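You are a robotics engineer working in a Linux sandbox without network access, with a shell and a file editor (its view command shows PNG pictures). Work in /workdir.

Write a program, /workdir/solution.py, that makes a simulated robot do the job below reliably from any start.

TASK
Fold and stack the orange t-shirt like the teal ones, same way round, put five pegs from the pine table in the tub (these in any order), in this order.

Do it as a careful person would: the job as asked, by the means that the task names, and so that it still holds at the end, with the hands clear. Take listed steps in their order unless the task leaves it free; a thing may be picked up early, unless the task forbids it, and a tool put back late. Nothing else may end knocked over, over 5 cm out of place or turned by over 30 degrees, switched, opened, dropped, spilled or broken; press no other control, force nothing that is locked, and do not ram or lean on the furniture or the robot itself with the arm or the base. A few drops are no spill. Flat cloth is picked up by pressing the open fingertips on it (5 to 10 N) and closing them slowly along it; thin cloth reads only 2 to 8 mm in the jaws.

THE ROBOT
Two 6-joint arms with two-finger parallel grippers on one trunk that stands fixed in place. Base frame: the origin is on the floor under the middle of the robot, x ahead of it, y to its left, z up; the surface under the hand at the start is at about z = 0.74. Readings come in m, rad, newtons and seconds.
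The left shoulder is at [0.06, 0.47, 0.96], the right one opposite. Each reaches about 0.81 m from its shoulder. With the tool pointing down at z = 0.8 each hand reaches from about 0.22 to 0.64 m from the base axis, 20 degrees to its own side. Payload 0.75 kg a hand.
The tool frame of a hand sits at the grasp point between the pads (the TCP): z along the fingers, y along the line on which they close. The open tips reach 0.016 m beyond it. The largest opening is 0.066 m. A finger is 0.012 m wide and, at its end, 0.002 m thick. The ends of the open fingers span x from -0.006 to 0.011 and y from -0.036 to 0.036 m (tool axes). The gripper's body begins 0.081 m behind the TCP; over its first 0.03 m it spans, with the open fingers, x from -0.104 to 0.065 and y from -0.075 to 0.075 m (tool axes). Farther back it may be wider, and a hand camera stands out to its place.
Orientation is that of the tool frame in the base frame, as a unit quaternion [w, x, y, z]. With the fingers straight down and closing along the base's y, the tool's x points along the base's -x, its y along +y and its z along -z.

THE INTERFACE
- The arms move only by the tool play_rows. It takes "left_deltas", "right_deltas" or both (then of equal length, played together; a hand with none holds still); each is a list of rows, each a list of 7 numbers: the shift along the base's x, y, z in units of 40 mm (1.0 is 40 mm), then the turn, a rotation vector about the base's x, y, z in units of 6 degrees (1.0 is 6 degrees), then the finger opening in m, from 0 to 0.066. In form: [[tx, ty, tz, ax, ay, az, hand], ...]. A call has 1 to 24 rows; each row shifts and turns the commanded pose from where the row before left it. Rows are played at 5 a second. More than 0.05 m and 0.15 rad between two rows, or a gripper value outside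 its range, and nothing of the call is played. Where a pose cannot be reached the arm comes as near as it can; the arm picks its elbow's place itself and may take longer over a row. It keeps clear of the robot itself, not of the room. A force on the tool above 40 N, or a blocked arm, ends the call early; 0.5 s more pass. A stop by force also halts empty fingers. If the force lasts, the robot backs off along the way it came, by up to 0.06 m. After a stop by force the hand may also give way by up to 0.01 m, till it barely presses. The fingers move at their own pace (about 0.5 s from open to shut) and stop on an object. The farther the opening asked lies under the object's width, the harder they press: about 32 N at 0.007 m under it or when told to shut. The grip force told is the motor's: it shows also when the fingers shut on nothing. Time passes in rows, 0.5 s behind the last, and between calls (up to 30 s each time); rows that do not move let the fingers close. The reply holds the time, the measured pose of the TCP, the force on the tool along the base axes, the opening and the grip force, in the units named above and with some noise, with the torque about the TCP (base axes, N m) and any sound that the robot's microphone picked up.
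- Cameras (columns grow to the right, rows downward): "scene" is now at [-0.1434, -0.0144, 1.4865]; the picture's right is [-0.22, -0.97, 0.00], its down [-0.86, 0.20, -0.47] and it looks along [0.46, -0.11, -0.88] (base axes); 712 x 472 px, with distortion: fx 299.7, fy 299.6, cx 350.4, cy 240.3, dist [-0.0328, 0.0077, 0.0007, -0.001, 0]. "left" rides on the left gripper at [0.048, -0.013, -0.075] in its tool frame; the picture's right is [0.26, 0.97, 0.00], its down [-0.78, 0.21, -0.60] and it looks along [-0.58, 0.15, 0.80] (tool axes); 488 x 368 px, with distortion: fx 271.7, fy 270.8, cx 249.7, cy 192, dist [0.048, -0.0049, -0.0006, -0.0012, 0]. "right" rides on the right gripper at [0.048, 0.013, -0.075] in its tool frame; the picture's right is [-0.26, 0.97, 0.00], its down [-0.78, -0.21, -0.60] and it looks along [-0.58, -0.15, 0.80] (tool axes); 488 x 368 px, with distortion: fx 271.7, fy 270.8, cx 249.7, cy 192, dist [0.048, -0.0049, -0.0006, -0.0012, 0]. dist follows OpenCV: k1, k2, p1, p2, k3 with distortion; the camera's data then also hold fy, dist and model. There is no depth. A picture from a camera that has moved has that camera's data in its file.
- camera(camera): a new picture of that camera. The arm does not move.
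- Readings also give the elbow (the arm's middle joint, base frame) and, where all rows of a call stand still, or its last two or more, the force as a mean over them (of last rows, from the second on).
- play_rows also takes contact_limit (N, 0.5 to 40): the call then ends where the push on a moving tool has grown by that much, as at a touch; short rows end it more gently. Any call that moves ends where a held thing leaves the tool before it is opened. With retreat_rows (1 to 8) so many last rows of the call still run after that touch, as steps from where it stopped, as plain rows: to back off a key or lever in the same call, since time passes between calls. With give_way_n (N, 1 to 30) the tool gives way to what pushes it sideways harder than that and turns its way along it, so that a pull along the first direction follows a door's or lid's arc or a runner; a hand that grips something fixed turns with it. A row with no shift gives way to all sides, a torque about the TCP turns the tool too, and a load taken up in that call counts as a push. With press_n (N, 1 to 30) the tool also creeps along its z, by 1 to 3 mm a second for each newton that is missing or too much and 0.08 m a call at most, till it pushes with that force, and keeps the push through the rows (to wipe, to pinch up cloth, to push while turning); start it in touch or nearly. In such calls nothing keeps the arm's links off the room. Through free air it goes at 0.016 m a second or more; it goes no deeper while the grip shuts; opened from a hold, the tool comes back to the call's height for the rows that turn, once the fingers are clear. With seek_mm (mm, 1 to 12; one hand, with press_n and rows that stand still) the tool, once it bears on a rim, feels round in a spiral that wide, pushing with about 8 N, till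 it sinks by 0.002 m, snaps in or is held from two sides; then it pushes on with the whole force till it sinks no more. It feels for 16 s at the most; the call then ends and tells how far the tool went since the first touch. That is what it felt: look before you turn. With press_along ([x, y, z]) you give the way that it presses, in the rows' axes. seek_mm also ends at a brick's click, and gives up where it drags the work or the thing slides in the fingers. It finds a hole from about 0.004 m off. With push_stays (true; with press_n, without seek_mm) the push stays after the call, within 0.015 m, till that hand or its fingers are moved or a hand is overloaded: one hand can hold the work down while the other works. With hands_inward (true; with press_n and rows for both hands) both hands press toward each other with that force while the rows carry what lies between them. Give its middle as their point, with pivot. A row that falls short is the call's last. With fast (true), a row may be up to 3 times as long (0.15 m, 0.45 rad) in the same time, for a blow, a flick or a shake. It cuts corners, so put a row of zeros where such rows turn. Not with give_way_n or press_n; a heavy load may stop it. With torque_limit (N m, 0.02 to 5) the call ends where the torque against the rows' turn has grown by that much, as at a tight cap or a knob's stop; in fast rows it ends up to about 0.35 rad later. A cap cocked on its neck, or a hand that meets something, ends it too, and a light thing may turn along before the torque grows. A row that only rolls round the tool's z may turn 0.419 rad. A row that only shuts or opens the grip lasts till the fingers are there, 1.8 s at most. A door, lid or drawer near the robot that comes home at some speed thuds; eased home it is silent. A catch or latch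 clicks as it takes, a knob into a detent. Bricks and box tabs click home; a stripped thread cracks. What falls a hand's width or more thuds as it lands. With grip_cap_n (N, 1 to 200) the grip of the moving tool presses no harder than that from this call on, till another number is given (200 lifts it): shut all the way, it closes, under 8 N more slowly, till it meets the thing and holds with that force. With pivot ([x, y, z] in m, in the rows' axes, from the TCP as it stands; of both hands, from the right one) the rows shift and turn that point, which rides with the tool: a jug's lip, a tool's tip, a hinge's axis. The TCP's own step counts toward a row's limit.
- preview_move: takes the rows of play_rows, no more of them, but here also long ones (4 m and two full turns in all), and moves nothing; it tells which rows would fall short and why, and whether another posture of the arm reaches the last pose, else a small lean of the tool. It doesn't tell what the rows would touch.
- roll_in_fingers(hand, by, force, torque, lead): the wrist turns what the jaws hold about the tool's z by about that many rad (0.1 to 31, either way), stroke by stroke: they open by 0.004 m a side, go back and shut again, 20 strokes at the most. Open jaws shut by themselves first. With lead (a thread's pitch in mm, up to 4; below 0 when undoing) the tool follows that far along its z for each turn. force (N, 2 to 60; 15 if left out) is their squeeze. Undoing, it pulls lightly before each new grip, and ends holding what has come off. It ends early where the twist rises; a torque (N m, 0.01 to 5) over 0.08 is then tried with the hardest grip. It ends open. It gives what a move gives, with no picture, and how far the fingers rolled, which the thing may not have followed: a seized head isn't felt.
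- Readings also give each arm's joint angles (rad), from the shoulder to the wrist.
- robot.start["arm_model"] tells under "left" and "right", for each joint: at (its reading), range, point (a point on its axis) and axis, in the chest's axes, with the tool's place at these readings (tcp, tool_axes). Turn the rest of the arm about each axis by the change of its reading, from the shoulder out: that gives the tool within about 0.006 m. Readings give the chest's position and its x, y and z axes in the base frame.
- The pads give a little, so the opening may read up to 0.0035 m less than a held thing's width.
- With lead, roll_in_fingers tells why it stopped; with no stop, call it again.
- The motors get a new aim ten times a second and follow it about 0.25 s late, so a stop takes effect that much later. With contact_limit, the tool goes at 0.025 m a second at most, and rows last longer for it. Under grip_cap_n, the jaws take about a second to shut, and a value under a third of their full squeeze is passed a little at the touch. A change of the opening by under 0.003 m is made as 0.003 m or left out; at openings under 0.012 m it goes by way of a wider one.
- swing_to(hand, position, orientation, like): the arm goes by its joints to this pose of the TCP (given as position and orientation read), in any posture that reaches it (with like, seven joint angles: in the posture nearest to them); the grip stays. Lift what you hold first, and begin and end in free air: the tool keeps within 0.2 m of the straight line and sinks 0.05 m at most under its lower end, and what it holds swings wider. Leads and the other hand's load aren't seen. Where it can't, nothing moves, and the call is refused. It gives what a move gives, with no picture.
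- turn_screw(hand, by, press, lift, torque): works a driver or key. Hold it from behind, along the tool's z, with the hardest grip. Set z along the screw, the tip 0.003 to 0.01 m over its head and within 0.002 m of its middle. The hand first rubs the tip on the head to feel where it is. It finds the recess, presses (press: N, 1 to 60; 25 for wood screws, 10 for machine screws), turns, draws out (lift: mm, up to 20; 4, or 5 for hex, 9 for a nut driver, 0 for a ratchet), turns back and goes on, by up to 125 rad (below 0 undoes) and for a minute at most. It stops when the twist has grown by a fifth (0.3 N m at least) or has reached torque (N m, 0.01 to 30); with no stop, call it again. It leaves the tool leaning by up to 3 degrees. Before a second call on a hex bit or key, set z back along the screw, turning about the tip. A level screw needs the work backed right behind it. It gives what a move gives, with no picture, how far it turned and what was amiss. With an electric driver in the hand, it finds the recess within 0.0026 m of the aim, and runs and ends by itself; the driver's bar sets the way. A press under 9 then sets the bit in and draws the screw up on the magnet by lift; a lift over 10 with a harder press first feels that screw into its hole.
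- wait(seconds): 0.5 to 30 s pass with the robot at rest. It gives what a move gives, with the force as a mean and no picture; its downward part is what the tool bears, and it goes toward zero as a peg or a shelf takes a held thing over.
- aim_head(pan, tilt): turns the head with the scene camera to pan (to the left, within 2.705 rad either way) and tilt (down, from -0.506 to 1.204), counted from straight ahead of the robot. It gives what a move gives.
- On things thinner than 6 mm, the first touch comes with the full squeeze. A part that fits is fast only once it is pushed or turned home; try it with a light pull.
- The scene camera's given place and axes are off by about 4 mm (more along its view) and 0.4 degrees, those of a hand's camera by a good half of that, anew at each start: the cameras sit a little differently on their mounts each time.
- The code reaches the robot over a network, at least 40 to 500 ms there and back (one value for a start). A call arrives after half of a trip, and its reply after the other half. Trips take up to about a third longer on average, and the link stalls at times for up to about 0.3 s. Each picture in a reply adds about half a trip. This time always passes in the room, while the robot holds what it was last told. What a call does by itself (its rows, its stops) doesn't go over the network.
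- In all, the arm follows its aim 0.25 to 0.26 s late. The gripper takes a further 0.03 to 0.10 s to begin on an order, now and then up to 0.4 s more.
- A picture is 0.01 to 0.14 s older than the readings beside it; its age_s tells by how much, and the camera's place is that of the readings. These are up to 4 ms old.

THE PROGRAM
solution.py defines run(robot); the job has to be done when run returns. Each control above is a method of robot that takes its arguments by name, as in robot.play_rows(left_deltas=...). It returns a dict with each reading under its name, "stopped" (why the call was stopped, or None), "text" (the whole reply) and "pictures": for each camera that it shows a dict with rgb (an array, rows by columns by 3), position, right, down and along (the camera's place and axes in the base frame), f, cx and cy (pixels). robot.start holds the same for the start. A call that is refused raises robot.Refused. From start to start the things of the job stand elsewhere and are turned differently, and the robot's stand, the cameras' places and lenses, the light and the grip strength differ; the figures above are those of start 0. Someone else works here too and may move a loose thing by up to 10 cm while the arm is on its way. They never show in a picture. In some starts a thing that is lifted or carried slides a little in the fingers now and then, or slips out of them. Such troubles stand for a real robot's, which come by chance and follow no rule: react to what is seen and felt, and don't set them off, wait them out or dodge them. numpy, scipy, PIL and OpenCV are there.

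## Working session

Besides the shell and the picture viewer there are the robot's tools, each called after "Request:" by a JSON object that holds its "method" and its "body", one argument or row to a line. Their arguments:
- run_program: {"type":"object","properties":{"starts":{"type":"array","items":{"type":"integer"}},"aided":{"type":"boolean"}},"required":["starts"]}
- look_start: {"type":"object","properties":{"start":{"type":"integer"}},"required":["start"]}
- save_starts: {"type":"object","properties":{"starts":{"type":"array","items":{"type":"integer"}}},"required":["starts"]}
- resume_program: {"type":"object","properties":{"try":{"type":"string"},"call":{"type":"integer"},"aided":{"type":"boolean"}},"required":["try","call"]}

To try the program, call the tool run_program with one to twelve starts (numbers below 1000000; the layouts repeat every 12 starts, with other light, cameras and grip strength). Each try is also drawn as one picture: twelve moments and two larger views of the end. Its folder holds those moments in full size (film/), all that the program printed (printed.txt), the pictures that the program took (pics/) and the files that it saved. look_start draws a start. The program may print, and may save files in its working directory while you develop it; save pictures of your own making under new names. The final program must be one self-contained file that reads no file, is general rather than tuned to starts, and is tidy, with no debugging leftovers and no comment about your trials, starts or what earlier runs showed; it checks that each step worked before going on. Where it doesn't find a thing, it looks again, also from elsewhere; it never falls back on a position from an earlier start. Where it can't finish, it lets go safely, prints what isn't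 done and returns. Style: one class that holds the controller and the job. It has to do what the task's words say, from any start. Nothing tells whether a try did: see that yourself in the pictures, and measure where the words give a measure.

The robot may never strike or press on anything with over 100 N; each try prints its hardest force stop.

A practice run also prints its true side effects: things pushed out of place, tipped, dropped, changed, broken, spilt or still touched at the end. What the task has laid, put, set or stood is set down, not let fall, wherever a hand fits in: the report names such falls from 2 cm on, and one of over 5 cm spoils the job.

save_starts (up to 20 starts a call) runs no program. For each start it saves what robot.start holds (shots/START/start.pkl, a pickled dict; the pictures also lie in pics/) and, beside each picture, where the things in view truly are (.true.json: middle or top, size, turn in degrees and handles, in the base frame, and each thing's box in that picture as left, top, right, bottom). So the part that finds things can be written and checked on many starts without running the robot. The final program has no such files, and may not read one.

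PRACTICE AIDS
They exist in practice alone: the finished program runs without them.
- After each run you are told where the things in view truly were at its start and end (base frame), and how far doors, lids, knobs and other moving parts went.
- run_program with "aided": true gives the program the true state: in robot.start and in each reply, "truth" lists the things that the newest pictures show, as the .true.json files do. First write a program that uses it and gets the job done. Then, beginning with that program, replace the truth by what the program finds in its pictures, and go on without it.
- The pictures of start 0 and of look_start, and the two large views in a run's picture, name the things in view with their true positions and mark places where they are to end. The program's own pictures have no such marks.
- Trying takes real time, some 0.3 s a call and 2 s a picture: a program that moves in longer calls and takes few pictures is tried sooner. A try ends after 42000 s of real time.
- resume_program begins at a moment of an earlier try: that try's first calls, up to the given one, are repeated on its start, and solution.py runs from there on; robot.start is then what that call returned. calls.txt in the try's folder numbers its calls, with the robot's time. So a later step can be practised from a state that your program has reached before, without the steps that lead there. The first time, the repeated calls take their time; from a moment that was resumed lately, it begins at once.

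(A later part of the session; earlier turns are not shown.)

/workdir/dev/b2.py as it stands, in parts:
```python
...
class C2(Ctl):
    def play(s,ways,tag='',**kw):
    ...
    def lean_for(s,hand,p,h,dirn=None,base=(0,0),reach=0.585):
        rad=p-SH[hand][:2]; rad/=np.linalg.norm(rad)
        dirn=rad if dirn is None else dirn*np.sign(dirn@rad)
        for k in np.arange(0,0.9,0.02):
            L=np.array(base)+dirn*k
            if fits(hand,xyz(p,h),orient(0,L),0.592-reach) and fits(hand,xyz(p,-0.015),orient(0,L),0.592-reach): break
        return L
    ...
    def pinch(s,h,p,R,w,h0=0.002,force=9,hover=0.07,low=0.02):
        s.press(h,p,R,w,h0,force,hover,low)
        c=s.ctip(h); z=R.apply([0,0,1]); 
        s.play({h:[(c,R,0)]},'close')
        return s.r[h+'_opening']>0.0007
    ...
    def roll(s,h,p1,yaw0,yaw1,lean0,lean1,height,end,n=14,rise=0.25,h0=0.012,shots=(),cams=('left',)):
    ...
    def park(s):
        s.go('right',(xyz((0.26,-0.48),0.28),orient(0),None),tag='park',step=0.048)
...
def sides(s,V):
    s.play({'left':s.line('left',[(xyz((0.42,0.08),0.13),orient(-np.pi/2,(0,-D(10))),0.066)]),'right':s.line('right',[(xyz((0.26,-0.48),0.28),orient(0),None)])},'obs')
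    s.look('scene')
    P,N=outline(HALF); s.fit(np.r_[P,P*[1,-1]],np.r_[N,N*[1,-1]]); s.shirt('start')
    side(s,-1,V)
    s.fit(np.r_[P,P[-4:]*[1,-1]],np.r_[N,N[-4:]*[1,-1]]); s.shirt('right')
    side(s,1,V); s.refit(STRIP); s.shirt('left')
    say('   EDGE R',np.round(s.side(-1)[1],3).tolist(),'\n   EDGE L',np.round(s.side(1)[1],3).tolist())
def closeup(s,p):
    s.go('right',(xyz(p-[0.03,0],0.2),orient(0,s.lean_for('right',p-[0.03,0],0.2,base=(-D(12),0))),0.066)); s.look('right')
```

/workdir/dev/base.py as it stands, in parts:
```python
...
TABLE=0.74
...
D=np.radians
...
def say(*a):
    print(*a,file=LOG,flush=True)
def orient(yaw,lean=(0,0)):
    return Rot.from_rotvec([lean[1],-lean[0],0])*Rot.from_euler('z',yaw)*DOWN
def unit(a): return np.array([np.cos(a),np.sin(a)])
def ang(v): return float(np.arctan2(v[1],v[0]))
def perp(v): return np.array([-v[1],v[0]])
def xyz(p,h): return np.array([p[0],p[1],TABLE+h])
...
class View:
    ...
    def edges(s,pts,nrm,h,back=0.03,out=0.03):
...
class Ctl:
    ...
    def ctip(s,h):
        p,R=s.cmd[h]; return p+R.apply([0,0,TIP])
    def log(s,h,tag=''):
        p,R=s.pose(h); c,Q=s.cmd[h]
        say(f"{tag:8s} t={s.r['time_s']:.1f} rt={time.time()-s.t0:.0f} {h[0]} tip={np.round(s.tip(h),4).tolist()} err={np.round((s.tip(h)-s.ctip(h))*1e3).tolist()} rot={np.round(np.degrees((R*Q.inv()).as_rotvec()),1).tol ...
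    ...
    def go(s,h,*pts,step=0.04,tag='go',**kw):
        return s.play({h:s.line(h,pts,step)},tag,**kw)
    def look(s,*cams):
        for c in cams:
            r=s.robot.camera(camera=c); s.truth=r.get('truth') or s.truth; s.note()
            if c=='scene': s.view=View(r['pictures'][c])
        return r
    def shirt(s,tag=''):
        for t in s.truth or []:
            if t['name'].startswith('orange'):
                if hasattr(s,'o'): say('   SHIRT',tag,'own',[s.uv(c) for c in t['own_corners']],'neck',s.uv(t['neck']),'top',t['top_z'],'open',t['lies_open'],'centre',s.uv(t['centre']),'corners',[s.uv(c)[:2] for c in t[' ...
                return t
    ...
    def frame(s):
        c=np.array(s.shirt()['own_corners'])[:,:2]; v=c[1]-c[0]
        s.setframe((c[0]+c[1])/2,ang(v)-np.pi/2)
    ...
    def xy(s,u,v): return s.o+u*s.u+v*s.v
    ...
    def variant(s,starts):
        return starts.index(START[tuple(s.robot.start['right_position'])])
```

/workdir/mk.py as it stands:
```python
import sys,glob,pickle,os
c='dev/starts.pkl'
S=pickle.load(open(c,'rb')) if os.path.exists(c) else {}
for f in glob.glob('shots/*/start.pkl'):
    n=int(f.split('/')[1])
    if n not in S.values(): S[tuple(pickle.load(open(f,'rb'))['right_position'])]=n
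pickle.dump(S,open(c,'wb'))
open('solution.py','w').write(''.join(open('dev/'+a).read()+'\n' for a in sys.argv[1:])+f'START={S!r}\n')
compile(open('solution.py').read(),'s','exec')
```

View /workdir/pics/m.png

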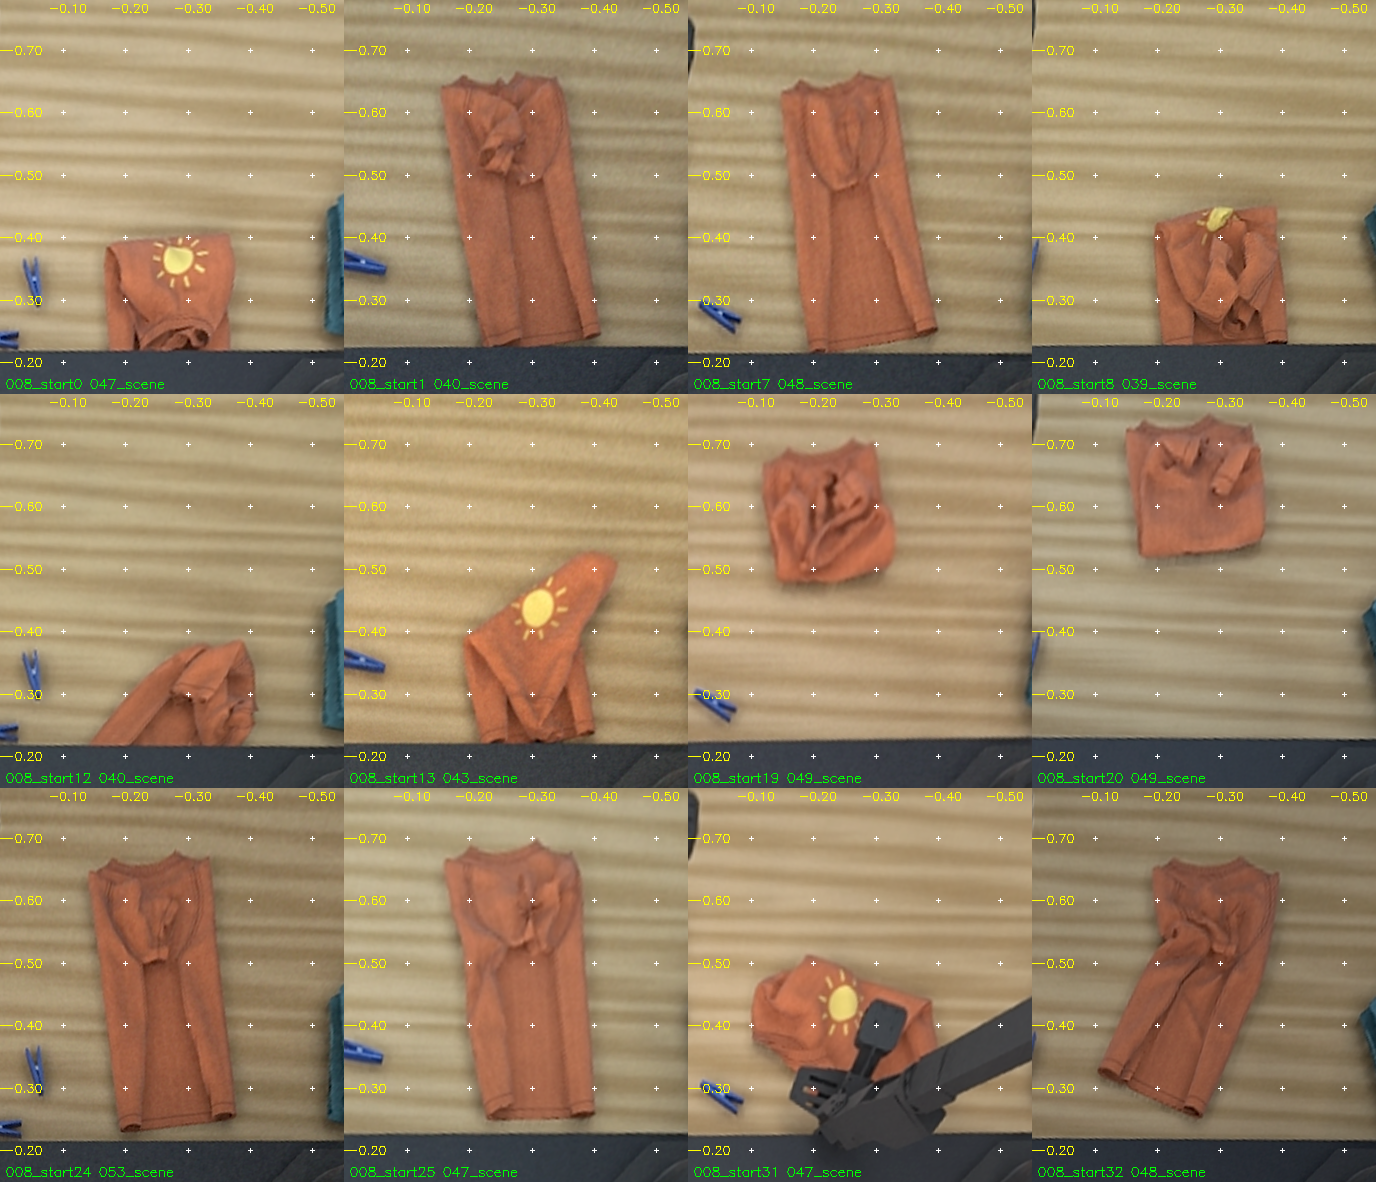

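View /workdir/pics/m2.png

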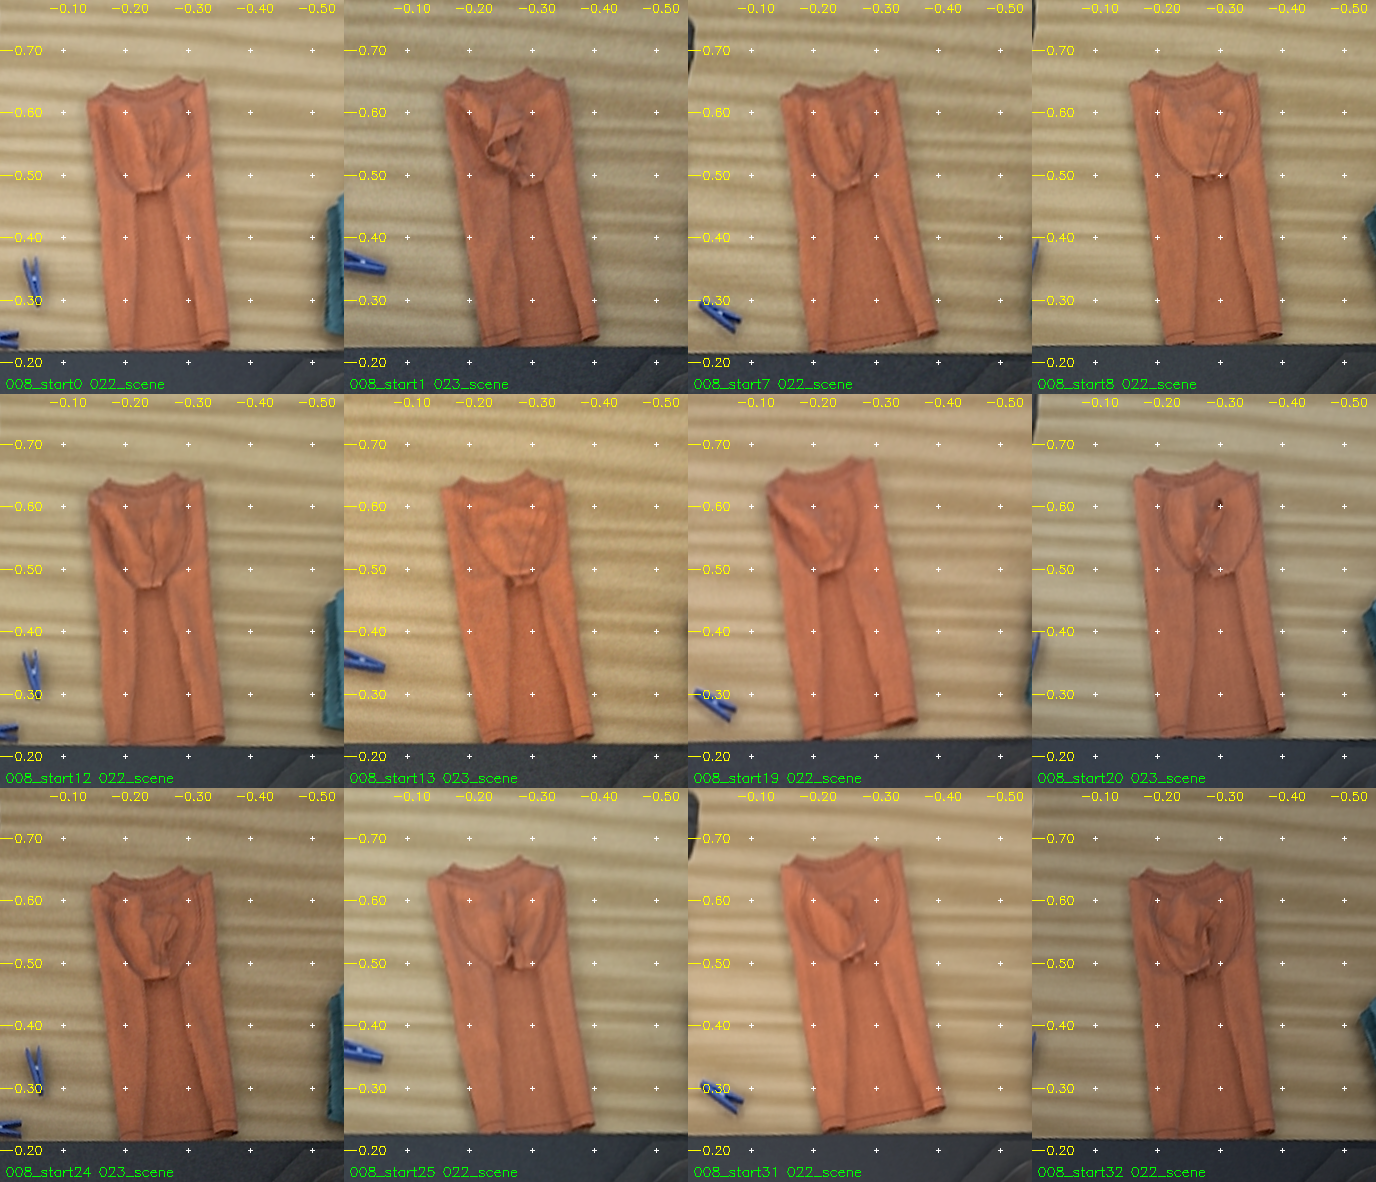

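```bash
cd /workdir; cat > lg.py <<'E'
import sys,re
# lg.py dir from-tag : compact log
for d in sys.argv[2:]:
    print('==',d); on=sys.argv[1]=='-'
    for l in open(f'runs/{d}/log.txt'):
        if not on:
            on=sys.argv[1] in l; continue
        l=re.sub(r' q=\[.*?\]','',l); l=re.sub(r' rot=\[.*?\]','',l); l=re.sub(r' rt=\d+','',l); l=l.replace('.0,',',').replace('.0]',']').replace(', ',',')
        if l.startswith(('park','   FIT','   EDGE','away','up ','go ')) and 'stopped' not in l: continue
        print(l.rstrip()[:170])
E
python lg.py 'EDGE L' 008_start7 008_start24 008_start25 008_start32 008_start20
```

```text
== 008_start7
above    t=34.7 r tip=[0.4303,-0.2742,0.7786] err=[-5,-3,7] F=[-9.4,-6.9,4.2] o=0.0659 g=0.0
down     t=36.3 r tip=[0.4353,-0.2718,0.7432] err=[-4,-3,11] F=[-11.7,-8,12.6] o=0.0655 g=0.0
slide    t=37.2 r tip=[0.4147,-0.274,0.7434] err=[-1,-3,4] F=[14.4,6.2,0.6] o=0.0661 g=0.5
   SHIRT slid raw own [[0.039,-0.076,0.006],[0.033,0.098,0.006],[0.378,-0.006,0.021],[0.382,0.031,0.008]] neck [0.456,-0.002,0.002] top 0.788 open 0.56 centre [0.256,0.00
   SHIRT slid own [[0.036,-0.075,0.006],[0.028,0.099,0.006],[0.374,-0.003,0.021],[0.378,0.034,0.008]] neck [0.452,0.001,0.002] top 0.788 open 0.56 centre [0.253,0.005,0.0
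above    t=45.6 r tip=[0.6082,-0.2433,0.7751] err=[-6,-4,3] F=[-26.2,-11.8,2.8] o=0.0299 g=0.1
down     t=47.0 r tip=[0.6184,-0.2382,0.7434] err=[-1,-3,14] F=[-26.6,-12.5,12.3] o=0.0302 g=1.1
close    t=47.9 r tip=[0.6185,-0.2368,0.7426] err=[-1,-1,13] F=[-25.2,-11,11.5] o=0.0 g=23.2
roll     t=49.4 r tip=[0.549,-0.2515,0.7969] err=[-6,-5,-17] F=[23.6,9.6,-4.1] o=0.0 g=23.4
roll     t=50.8 r tip=[0.4166,-0.2734,0.8095] err=[-4,-3,-5] F=[14.4,6.5,-4.9] o=0.0 g=23.3
roll     t=52.9 r tip=[0.2248,-0.3041,0.7757] err=[3,2,11] F=[2.7,0.8,6] o=0.0 g=23.9
open     t=53.9 r tip=[0.2231,-0.3045,0.7695] err=[1,2,10] F=[4,1.8,7.5] o=0.0121 g=0.1
   !! right hand out of reach,approached as far as the arm can: row 2 (row 2: the arm would meet the robot's body; short by 0.013 m and 0.0 rad)
   SHIRT half own [[0.049,-0.075,0.007],[0.042,0.095,0.007],[0.392,-0.003,0.018],[0.399,0.036,0.006]] neck [0.467,0.002,0.002] top 0.787 open 0.57 centre [0.271,0.005,0.0
== 008_start24
above    t=42.4 r tip=[0.4218,-0.2651,0.7794] err=[-5,-4,7] F=[-10.5,-7.5,4.5] o=0.0661 g=0.0
down     t=44.2 r tip=[0.4272,-0.2611,0.7429] err=[-3,-3,12] F=[-11.6,-7.3,14.3] o=0.0655 g=0.1
slide    t=45.8 r tip=[0.4655,-0.2614,0.7439] err=[-6,-0,5] F=[-15.1,-6.6,5.2] o=0.0658 g=0.1
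   SHIRT slid raw own [[0.009,-0.068,0.006],[0.006,0.083,0.006],[0.347,-0.026,0.02],[0.351,0.047,0.012]] neck [0.424,0.003,0.002] top 0.774 open 0.55 centre [0.229,0.003,
   SHIRT slid own [[0.013,-0.073,0.006],[0.01,0.078,0.006],[0.351,-0.03,0.02],[0.355,0.043,0.012]] neck [0.428,-0,0.002] top 0.774 open 0.55 centre [0.233,-0.001,0.007] c
above    t=55.7 r tip=[0.2452,-0.2837,0.7834] err=[-0,0,11] F=[1.8,0.5,6] o=0.0301 g=0.0
down     t=57.5 r tip=[0.2458,-0.2826,0.7471] err=[-0,1,19] F=[1,1.1,6.4] o=0.0301 g=0.1
   !! right hand out of reach,approached as far as the arm can: row 4 (row 4: the arm would meet the robot's body; short by 0.01 m and 0.0 rad)
more     t=58.7 r tip=[0.2458,-0.2826,0.7471] err=[0,0,2] F=[0.2,2.2,6.9] o=0.0301 g=0.0
more     t=59.9 r tip=[0.2458,-0.2826,0.7471] err=[0,0,4] F=[0.2,1.7,8.1] o=0.0301 g=0.1
more     t=61.1 r tip=[0.2458,-0.2826,0.7471] err=[0,0,6] F=[0.7,2.1,7.4] o=0.0301 g=0.0
close    t=62.5 r tip=[0.2463,-0.2819,0.7466] err=[0,1,6] F=[2.2,3.4,6.3] o=0.0 g=23.7
roll     t=65.0 r tip=[0.3024,-0.2784,0.8104] err=[-7,-3,-3] F=[-4.3,-1.8,-5.4] o=0.0 g=23.0
roll     t=67.5 r tip=[0.4401,-0.2612,0.8155] err=[-3,-2,1] F=[-13.2,-6.6,1.3] o=0.0 g=23.6
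roll     t=70.6 r tip=[0.6366,-0.2388,0.7647] err=[-4,-2,-0] F=[-6.3,-1.8,5.4] o=0.0 g=23.9
open     t=73.8 r tip=[0.6357,-0.2389,0.7601] err=[-5,-2,-7] F=[7.6,3.3,0.7] o=0.0119 g=0.1
   !! right hand out of reach,approached as far as the arm can: row 2 (row 2: joint 2 at its end (1 is at the shoulder); short by 0.012 m and 0.0 rad)
   SHIRT half own [[0.013,-0.073,0.006],[0.01,0.078,0.006],[0.351,-0.031,0.019],[0.356,0.041,0.011]] neck [0.428,-0.002,0.002] top 0.772 open 0.55 centre [0.233,-0.001,0.
== 008_start25
above    t=43.5 r tip=[0.4373,-0.2649,0.7765] err=[-7,-1,5] F=[-8.2,-5.1,5.3] o=0.0659 g=0.0
down     t=44.8 r tip=[0.4438,-0.2627,0.7429] err=[-5,1,9] F=[-13.6,-5.9,11.4] o=0.0654 g=0.0
slide    t=47.4 r tip=[0.4881,-0.2622,0.7437] err=[-6,2,5] F=[-17.4,-7,6.4] o=0.0658 g=0.1
   SHIRT slid raw own [[0.172,-0.263,0.008],[0.077,-0.173,0.011],[0.309,0.083,0.026],[0.285,0.068,0.015]] neck [0.315,0.143,0.002] top 0.779 open 0.54 centre [0.237,-0.03
   SHIRT slid own [[0.01,-0.093,0.008],[0.014,0.038,0.011],[0.359,0.035,0.026],[0.332,0.044,0.015]] neck [0.408,0.071,0.002] top 0.779 open 0.54 centre [0.225,0.013,0.008
above    t=54.2 r tip=[0.6589,-0.3334,0.7707] err=[-6,1,-1] F=[-18.9,-5,3.4] o=0.0299 g=0.1
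down     t=55.5 r tip=[0.6665,-0.3317,0.7436] err=[-3,3,10] F=[-26.5,-6,11.3] o=0.0301 g=0.2
close    t=56.5 r tip=[0.6687,-0.3331,0.7425] err=[-1,1,8] F=[-29.5,-7.2,9.3] o=0.0 g=22.0
roll     t=57.9 r tip=[0.5946,-0.324,0.7757] err=[-8,-1,-18] F=[24.7,6.5,-4.3] o=0.0 g=21.7
roll     t=59.4 r tip=[0.459,-0.3011,0.7862] err=[-4,-2,-9] F=[16,6.1,-6.2] o=0.0 g=22.2
roll     t=61.4 r tip=[0.2541,-0.2655,0.7709] err=[-2,-3,6] F=[6.7,6.6,-2] o=0.0 g=21.7
open     t=62.9 r tip=[0.2541,-0.2638,0.7706] err=[-2,-1,8] F=[4.9,3.6,2.7] o=0.02 g=0.1
   SHIRT half own [[0.016,-0.098,0.008],[0.015,0.033,0.012],[0.366,0.039,0.025],[0.338,0.047,0.014]] neck [0.413,0.074,0.002] top 0.781 open 0.54 centre [0.229,0.015,0.00
== 008_start32
above    t=41.7 r tip=[0.4288,-0.2715,0.7783] err=[-5,-3,6] F=[-6.8,-5.1,3.3] o=0.0659 g=0.1
down     t=43.4 r tip=[0.4348,-0.2681,0.7433] err=[-4,-2,11] F=[-12.5,-7.6,14.7] o=0.0655 g=0.1
slide    t=46.4 r tip=[0.4792,-0.2647,0.7427] err=[-5,3,11] F=[-13.4,-3.1,11.3] o=0.0655 g=0.1
   SHIRT slid raw own [[0.111,-0.187,0.006],[0.028,-0.074,0.005],[0.324,0.059,0.018],[0.269,0.08,0.023]] neck [0.317,0.146,0.002] top 0.785 open 0.49 centre [0.225,-0.001
   SHIRT slid own [[0.08,-0.16,0.006],[0.006,-0.041,0.005],[0.31,0.072,0.018],[0.256,0.096,0.023]] neck [0.308,0.159,0.002] top 0.785 open 0.49 centre [0.206,0.019,0.01] 
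above    t=54.3 r tip=[0.5769,-0.4676,0.7717] err=[-3,-4,-0] F=[-18.4,-0.3,2.7] o=0.03 g=0.0
down     t=56.0 r tip=[0.5795,-0.466,0.7402] err=[-3,-6,5] F=[-24.9,-1.1,15] o=0.0292 g=0.1
close    t=57.4 r tip=[0.584,-0.4708,0.7398] err=[2,-11,5] F=[-11.7,-3.2,12.1] o=0.0 g=23.7
roll     t=59.8 r tip=[0.544,-0.4097,0.7786] err=[-5,-5,-15] F=[18.9,2.8,-5.6] o=0.0 g=23.6
roll     t=62.1 r tip=[0.4769,-0.2985,0.7816] err=[-1,-7,-13] F=[14,7.8,-6.9] o=0.0 g=23.6
roll     t=65.1 r tip=[0.3749,-0.1315,0.765] err=[1,-9,-0] F=[-9.2,-14.5,4.1] o=0.0 g=23.1
open     t=67.9 r tip=[0.3749,-0.1307,0.7648] err=[1,-8,-2] F=[-4.9,-8.8,2.4] o=0.0118 g=0.1
   SHIRT half own [[0.08,-0.16,0.006],[0.006,-0.041,0.005],[0.31,0.072,0.018],[0.256,0.096,0.023]] neck [0.308,0.159,0.002] top 0.785 open 0.49 centre [0.206,0.019,0.01] 
== 008_start20
above    t=42.7 r tip=[0.441,-0.2846,0.7774] err=[-6,-3,5] F=[-8.4,-4.7,3.9] o=0.066 g=0.1
down     t=44.3 r tip=[0.4482,-0.2809,0.7446] err=[-3,-2,12] F=[-13.2,-6.6,14.9] o=0.0653 g=0.0
slide    t=45.7 r tip=[0.4867,-0.2797,0.7448] err=[-5,2,12] F=[-15.8,-4.9,10.7] o=0.0655 g=0.1
   SHIRT slid raw own [[-0.002,-0.059,0.007],[0.013,0.103,0.01],[0.357,-0.021,0.022],[0.342,0.036,0.013]] neck [0.424,0.025,0.002] top 0.778 open 0.56 centre [0.228,0.015
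   SHIRT slid own [[-0.004,-0.078,0.007],[0.006,0.084,0.01],[0.352,-0.029,0.022],[0.336,0.027,0.013]] neck [0.419,0.019,0.002] top 0.778 open 0.56 centre [0.223,0.003,0.0
above    t=53.5 r tip=[0.2793,-0.3026,0.7785] err=[3,-4,7] F=[0.2,-1.9,4.4] o=0.03 g=0.1
down     t=55.0 r tip=[0.2792,-0.2977,0.7427] err=[4,-2,10] F=[0,-3.5,18.3] o=0.0299 g=0.1
close    t=56.6 r tip=[0.28,-0.2955,0.7429] err=[5,0,10] F=[-2.4,-2.9,17.1] o=0.0035 g=26.3
roll     t=58.5 r tip=[0.3408,-0.2902,0.7873] err=[-1,-3,3] F=[-10.8,-5.1,2.8] o=0.0033 g=26.2
roll     t=60.4 r tip=[0.4776,-0.271,0.788] err=[-4,-2,3] F=[-14.1,-5.9,3.2] o=0.0033 g=26.0
roll     t=62.8 r tip=[0.6866,-0.2427,0.766] err=[-1,-0,1] F=[6.5,1.9,4.3] o=0.0033 g=25.5
open     t=64.5 r tip=[0.6862,-0.2433,0.7634] err=[-2,-1,-3] F=[-27.3,-9.5,3.8] o=0.0204 g=0.0
   !! right hand out of reach,approached as far as the arm can: row 2 (row 2: joint 2 at its end (1 is at the shoulder); short by 0.008 m and 0.0 rad)
   SHIRT half own [[0.33,-0.02,0.017],[0.364,0.014,0.034],[0.377,-0.045,0.009],[0.371,0.026,0.01]] neck [0.454,0.015,0.002] top 0.796 open 0.28 centre [0.342,0.002,0.014]
```

```bash
cd /workdir; python mont.py pics/m.png lr 3 008_start0:0,1,2,3,-2,-1 008_start20:0,1,2,3,-2,-1
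```

```text
(no output)
```

View /workdir/pics/m.png

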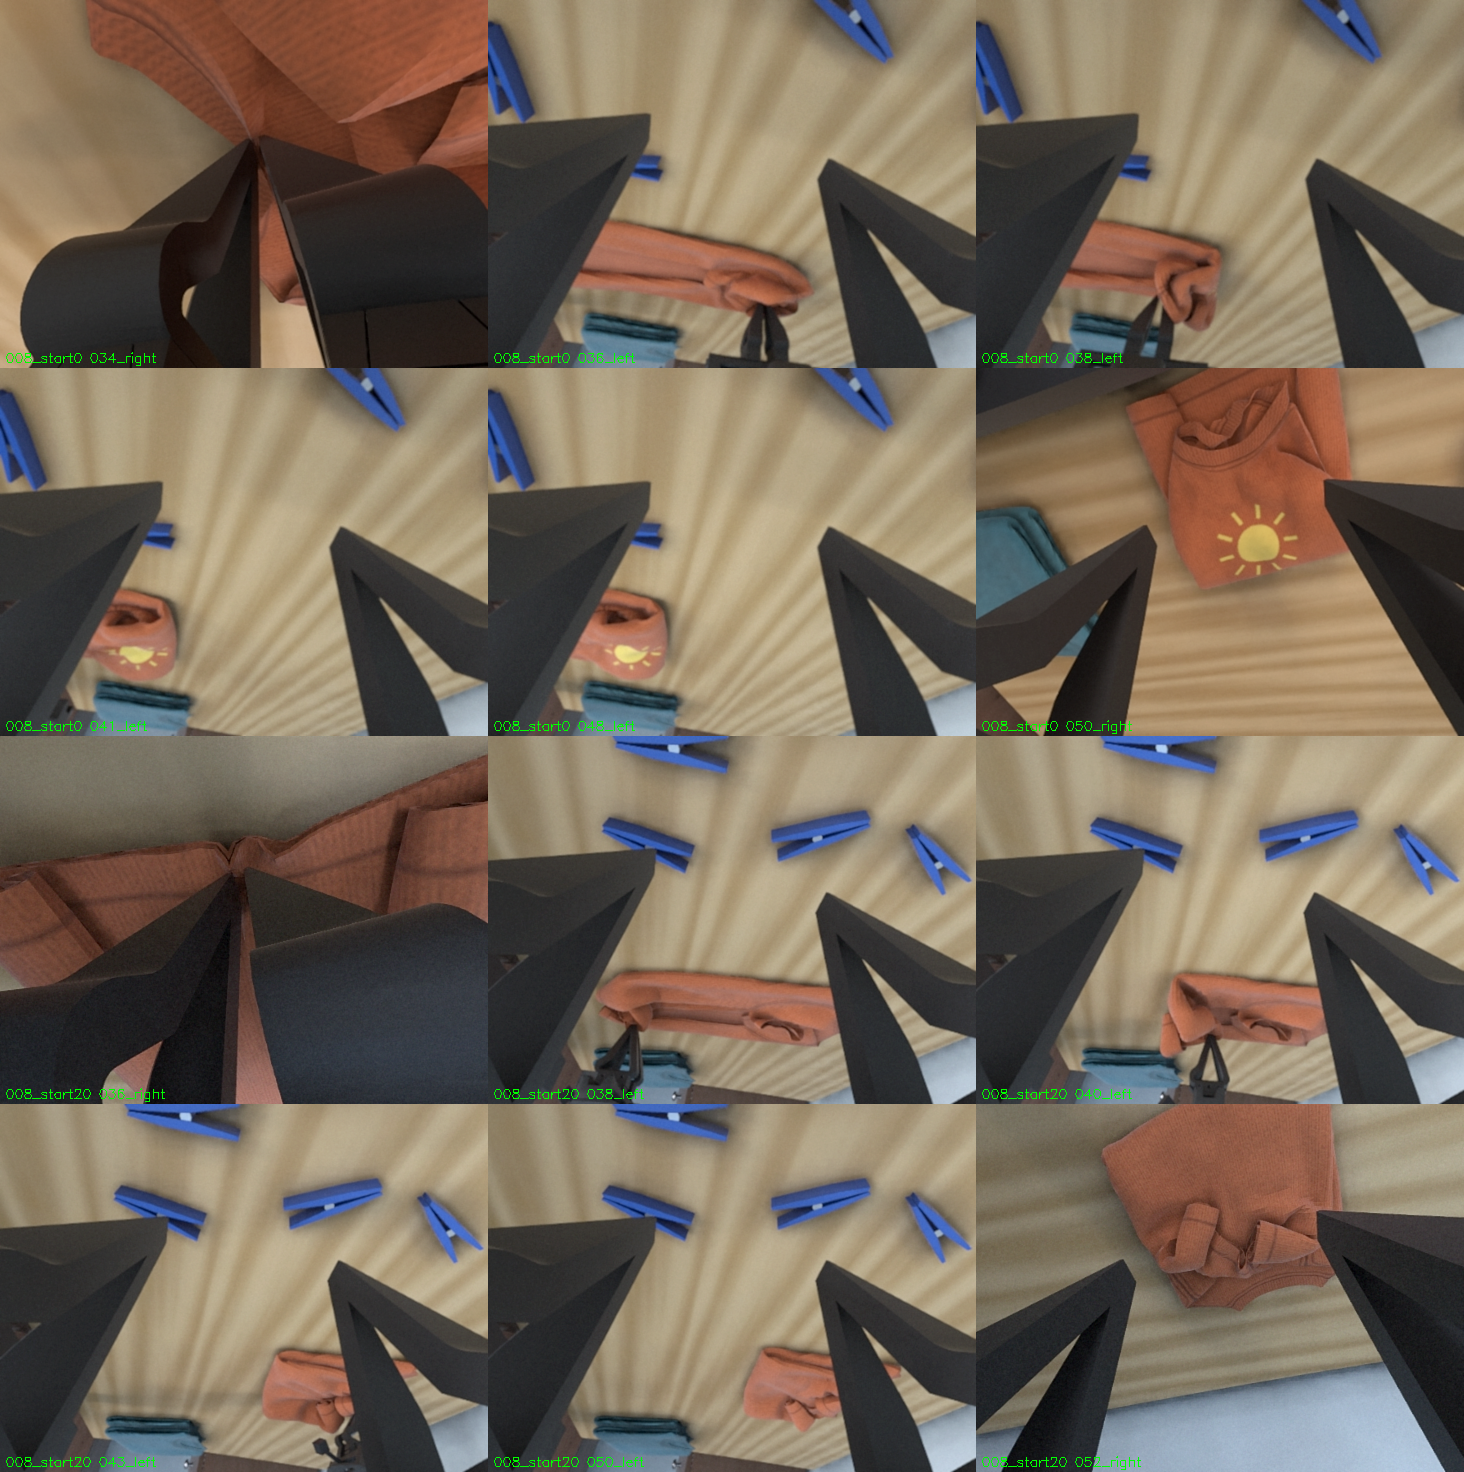

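```bash
cd /workdir; tail -qn1 runs/008_start{0,20,24}/log.txt | cut -c1-60; cat > dev/e5.py <<'E'
def hem(s,V):
    h='right'; a=s.xy(V['hL'],0); b=s.xy(0.43-V['hL'],0)
    l0=-s.u*D(np.interp(a[0],[0.2,0.26],[22,0]))
    ok=s.pinch(h,a,orient(s.a,l0),V['hw'],hover=0.07,low=0.03)
    s.roll(h,b,s.a,s.a,l0,np.zeros(2),V['hh'],0.025)
    c=s.ctip(h); s.play({h:[(c,s.cmd[h][1],0.02)]},'open')
    p=c[:2]-0.03*s.u
    s.go(h,(c+[0,0,0.025],None,None),(xyz(p,0.11),orient(s.a,s.lean_for(h,p,0.11)),None),tag='away')
    s.park(); s.look('scene'); s.shirt('half')
def edge(s,pts,n,h=0.012):
    d=s.view.edges(np.array([s.xy(*p) for p in pts]),np.tile(n,(len(pts),1)),h,0.04,0.04)
    return float(np.nan_to_num(np.nanmedian(d)))
def path(s,h,pts,cams=('left','scene'),step=0.035):
    for seg in pts:
        s.go(h,*seg,step=step,tag='carry'); s.look(*cams)
def transfer(s,V):
    h='right'; t=s.known['pile']; C=np.array(t['centre'][:2]); A=D(t['yaw']+90); U=unit(A); W=perp(U)
    P=lambda u,v,z: xyz(C+u*U+v*W,z)
    uf=0.215-edge(s,[(0.215,v) for v in (-0.03,-0.015,0,0.015,0.03)],-s.u)
    vl=0.095+edge(s,[(u,0.095) for u in (0.28,0.3,0.32,0.34)],s.v); vr=-0.095-edge(s,[(u,-0.095) for u in (0.28,0.3,0.32,0.34)],-s.v)
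    say('   PACK',uf,vl,vr); vm=(vl+vr)/2; um=(uf+0.44)/2; m=V['m']; w=V['tw']; L=V['tL']
    s.go('left',(xyz((0.42,0.05),0.16),orient(-np.pi/2,(0,-D(40))),0.066))
    if m=='T1':
        y=s.a+(0 if V.get('pleat') else np.pi/2); ln=V['pl']
        a=s.xy(uf+(0.015 if V.get('pleat') else L-w/2*np.cos(ln)),vm)
        s.pinch(h,a,orient(y,s.u*ln),w,h0=0.003+w/2*np.sin(ln),hover=0.1,low=0.045); s.look(h)
        q=s.xy(uf+0.1,vm); hl=V['hl']; y1=A-(np.pi if V.get('pleat') else np.pi/2); far=V['far']
        if V.get('pleat'): y1=A+np.pi*0.8
        path(s,h,[[(xyz(a,0.03),None,0),(xyz(s.xy(uf+0.03,vm),0.12),orient(y,s.u*ln*0.5),0),(xyz(q,0.22),orient(y,-s.u*hl),0),(xyz(q-[0.05,0.03],0.3),None,0)],
          [((xyz(q,0.3)+P(far,0,0.3))/2,orient((y+y1)/2,-unit((y+y1)/2-np.pi/2)*hl),0),(P(far,0,0.3),orient(y1,U*hl),0)],
          [(P(far-0.01,0,0.26 if far<0.13 else 0.23),None,0),(P(0.04,0,0.19),None,0)],
          [(P(-0.05,0,0.125),orient(y1),0),(P(-0.105,0,0.07),orient(y1),0)]])
    elif m=='T2':
        a=s.xy(um,vl-L+w/2); H=V['H']
        s.pinch(h,a,orient(s.a),w,h0=0.005,hover=0.1,low=0.05); s.look(h)
        path(s,h,[[(xyz(a,0.03),None,0),(xyz(s.xy(um,vl-0.05),min(H,0.11)),None,0),(xyz(s.xy(um,vl-0.15),H),None,0)],
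          [(xyz(s.xy(um,vl-0.26),H+0.01),None,0)],
          [(P(0,0.07,max(H+0.02,0.11)),orient(A),0)],
          [(P(0,-0.02,0.06+H*0.4),orient(A,W*D(20)),0),(P(0,-0.085,0.07),orient(A,W*D(35)),0)]])
    else:
        H=V['H']; cu,cv=V['at']; n=np.array([cu,cv])/np.hypot(cu,cv)
        e=np.array([um+cu*(um-uf),vm+cv*(vl-vm)]); ln=V['pl']; nn=n[0]*s.u+n[1]*s.v; y=ang(nn)+np.pi/2
        a=s.xy(*(e-n*(L-w/2*np.cos(ln))))
        s.pinch(h,a,orient(y,-nn*ln),w,h0=0.005+w/2*np.sin(ln),hover=0.1,low=0.05); s.look(h)
        b=P(cu*0.1,cv*0.085,0.068); a3=xyz(a,H); b3=b.copy(); b3[2]=TABLE+H; f=lambda k:a3+(b3-a3)*k
        if cv==0:
            segs=[[(xyz(a,0.03),None,0),(xyz(a-[0.01,0.06],0.04),orient(y+D(40)),0),(P(0.17,0.1,H),orient(y+D(70)),0)],[(P(0.1,0.03,H),orient(y+D(45)),0)],[(P(0.02,0,H),orient(y+D(15)),0)],[(b,orient(y-s.a+A),0)]]
        else:
            segs=[[(xyz(a,0.025),None,0),(f(0.3),None,0)],[(f(0.55),None,0)],[(f(0.78),orient(y-s.a+A,-nn*ln*0.7),0)],[(b,orient(y-s.a+A,-nn*ln*(0.7 if cu==0 else 0)),0)]]
        path(s,h,segs)
    c=s.ctip(h); s.play({h:[(c,s.cmd[h][1],0.035)]},'open')
    s.go(h,(c-s.cmd[h][1].apply([0,0,0.05]),None,None),(c+[0.02,0,0.16],None,None),tag='away')
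    s.go(h,(xyz((0.42,-0.2),0.3),orient(0),0.066)); s.look('scene','left'); s.shirt('end')
    closeup(s,C)
def run(robot):
    s=C2(robot); s.frame()
    k=s.variant([0,1,7,8,12,13,19,20,24,25,31,32])
    V=dict(w=0.03,L=0.02,at=0.5,du=0.015,line=0.1,lean=D(35),hf=0.55,ro=0.012,sweep=0.04,hw=0.03,hL=0.012,hh=0.045)
    T=dict(m='T1',tw=0.05,tL=0.04,pl=0,hl=0,far=0.11)
    T.update([{},dict(pl=D(35)),dict(pleat=1,tw=0.04),dict(hl=D(35)),dict(hl=-D(35)),dict(far=0.19),dict(m='T2',H=0.09),dict(m='T2',H=0.23),
      dict(m='T3',H=0.075,at=(-1,-1)),dict(m='T3',H=0.11,at=(-1,-1),pl=D(30)),dict(m='T3',H=0.085,at=(0,-1),pl=D(35)),dict(m='T3',H=0.085,at=(-1,0),pl=D(30))][k])
    V.update([{},dict(hw=0.02),dict(hh=0.035),dict(hh=0.06)][k%4])
    say(V,T)
    sides(s,V); hem(s,V); transfer(s,T)
E
python mk.py base.py b2.py e5.py
```

```text
go       t=65.0 rt=858 r tip=[0.2611, -0.2679, 0.9434] err=[
go       t=72.5 rt=988 r tip=[0.5664, -0.2593, 0.9403] err=[
go       t=83.5 rt=760 r tip=[0.5388, -0.2471, 0.9429] err=[
```

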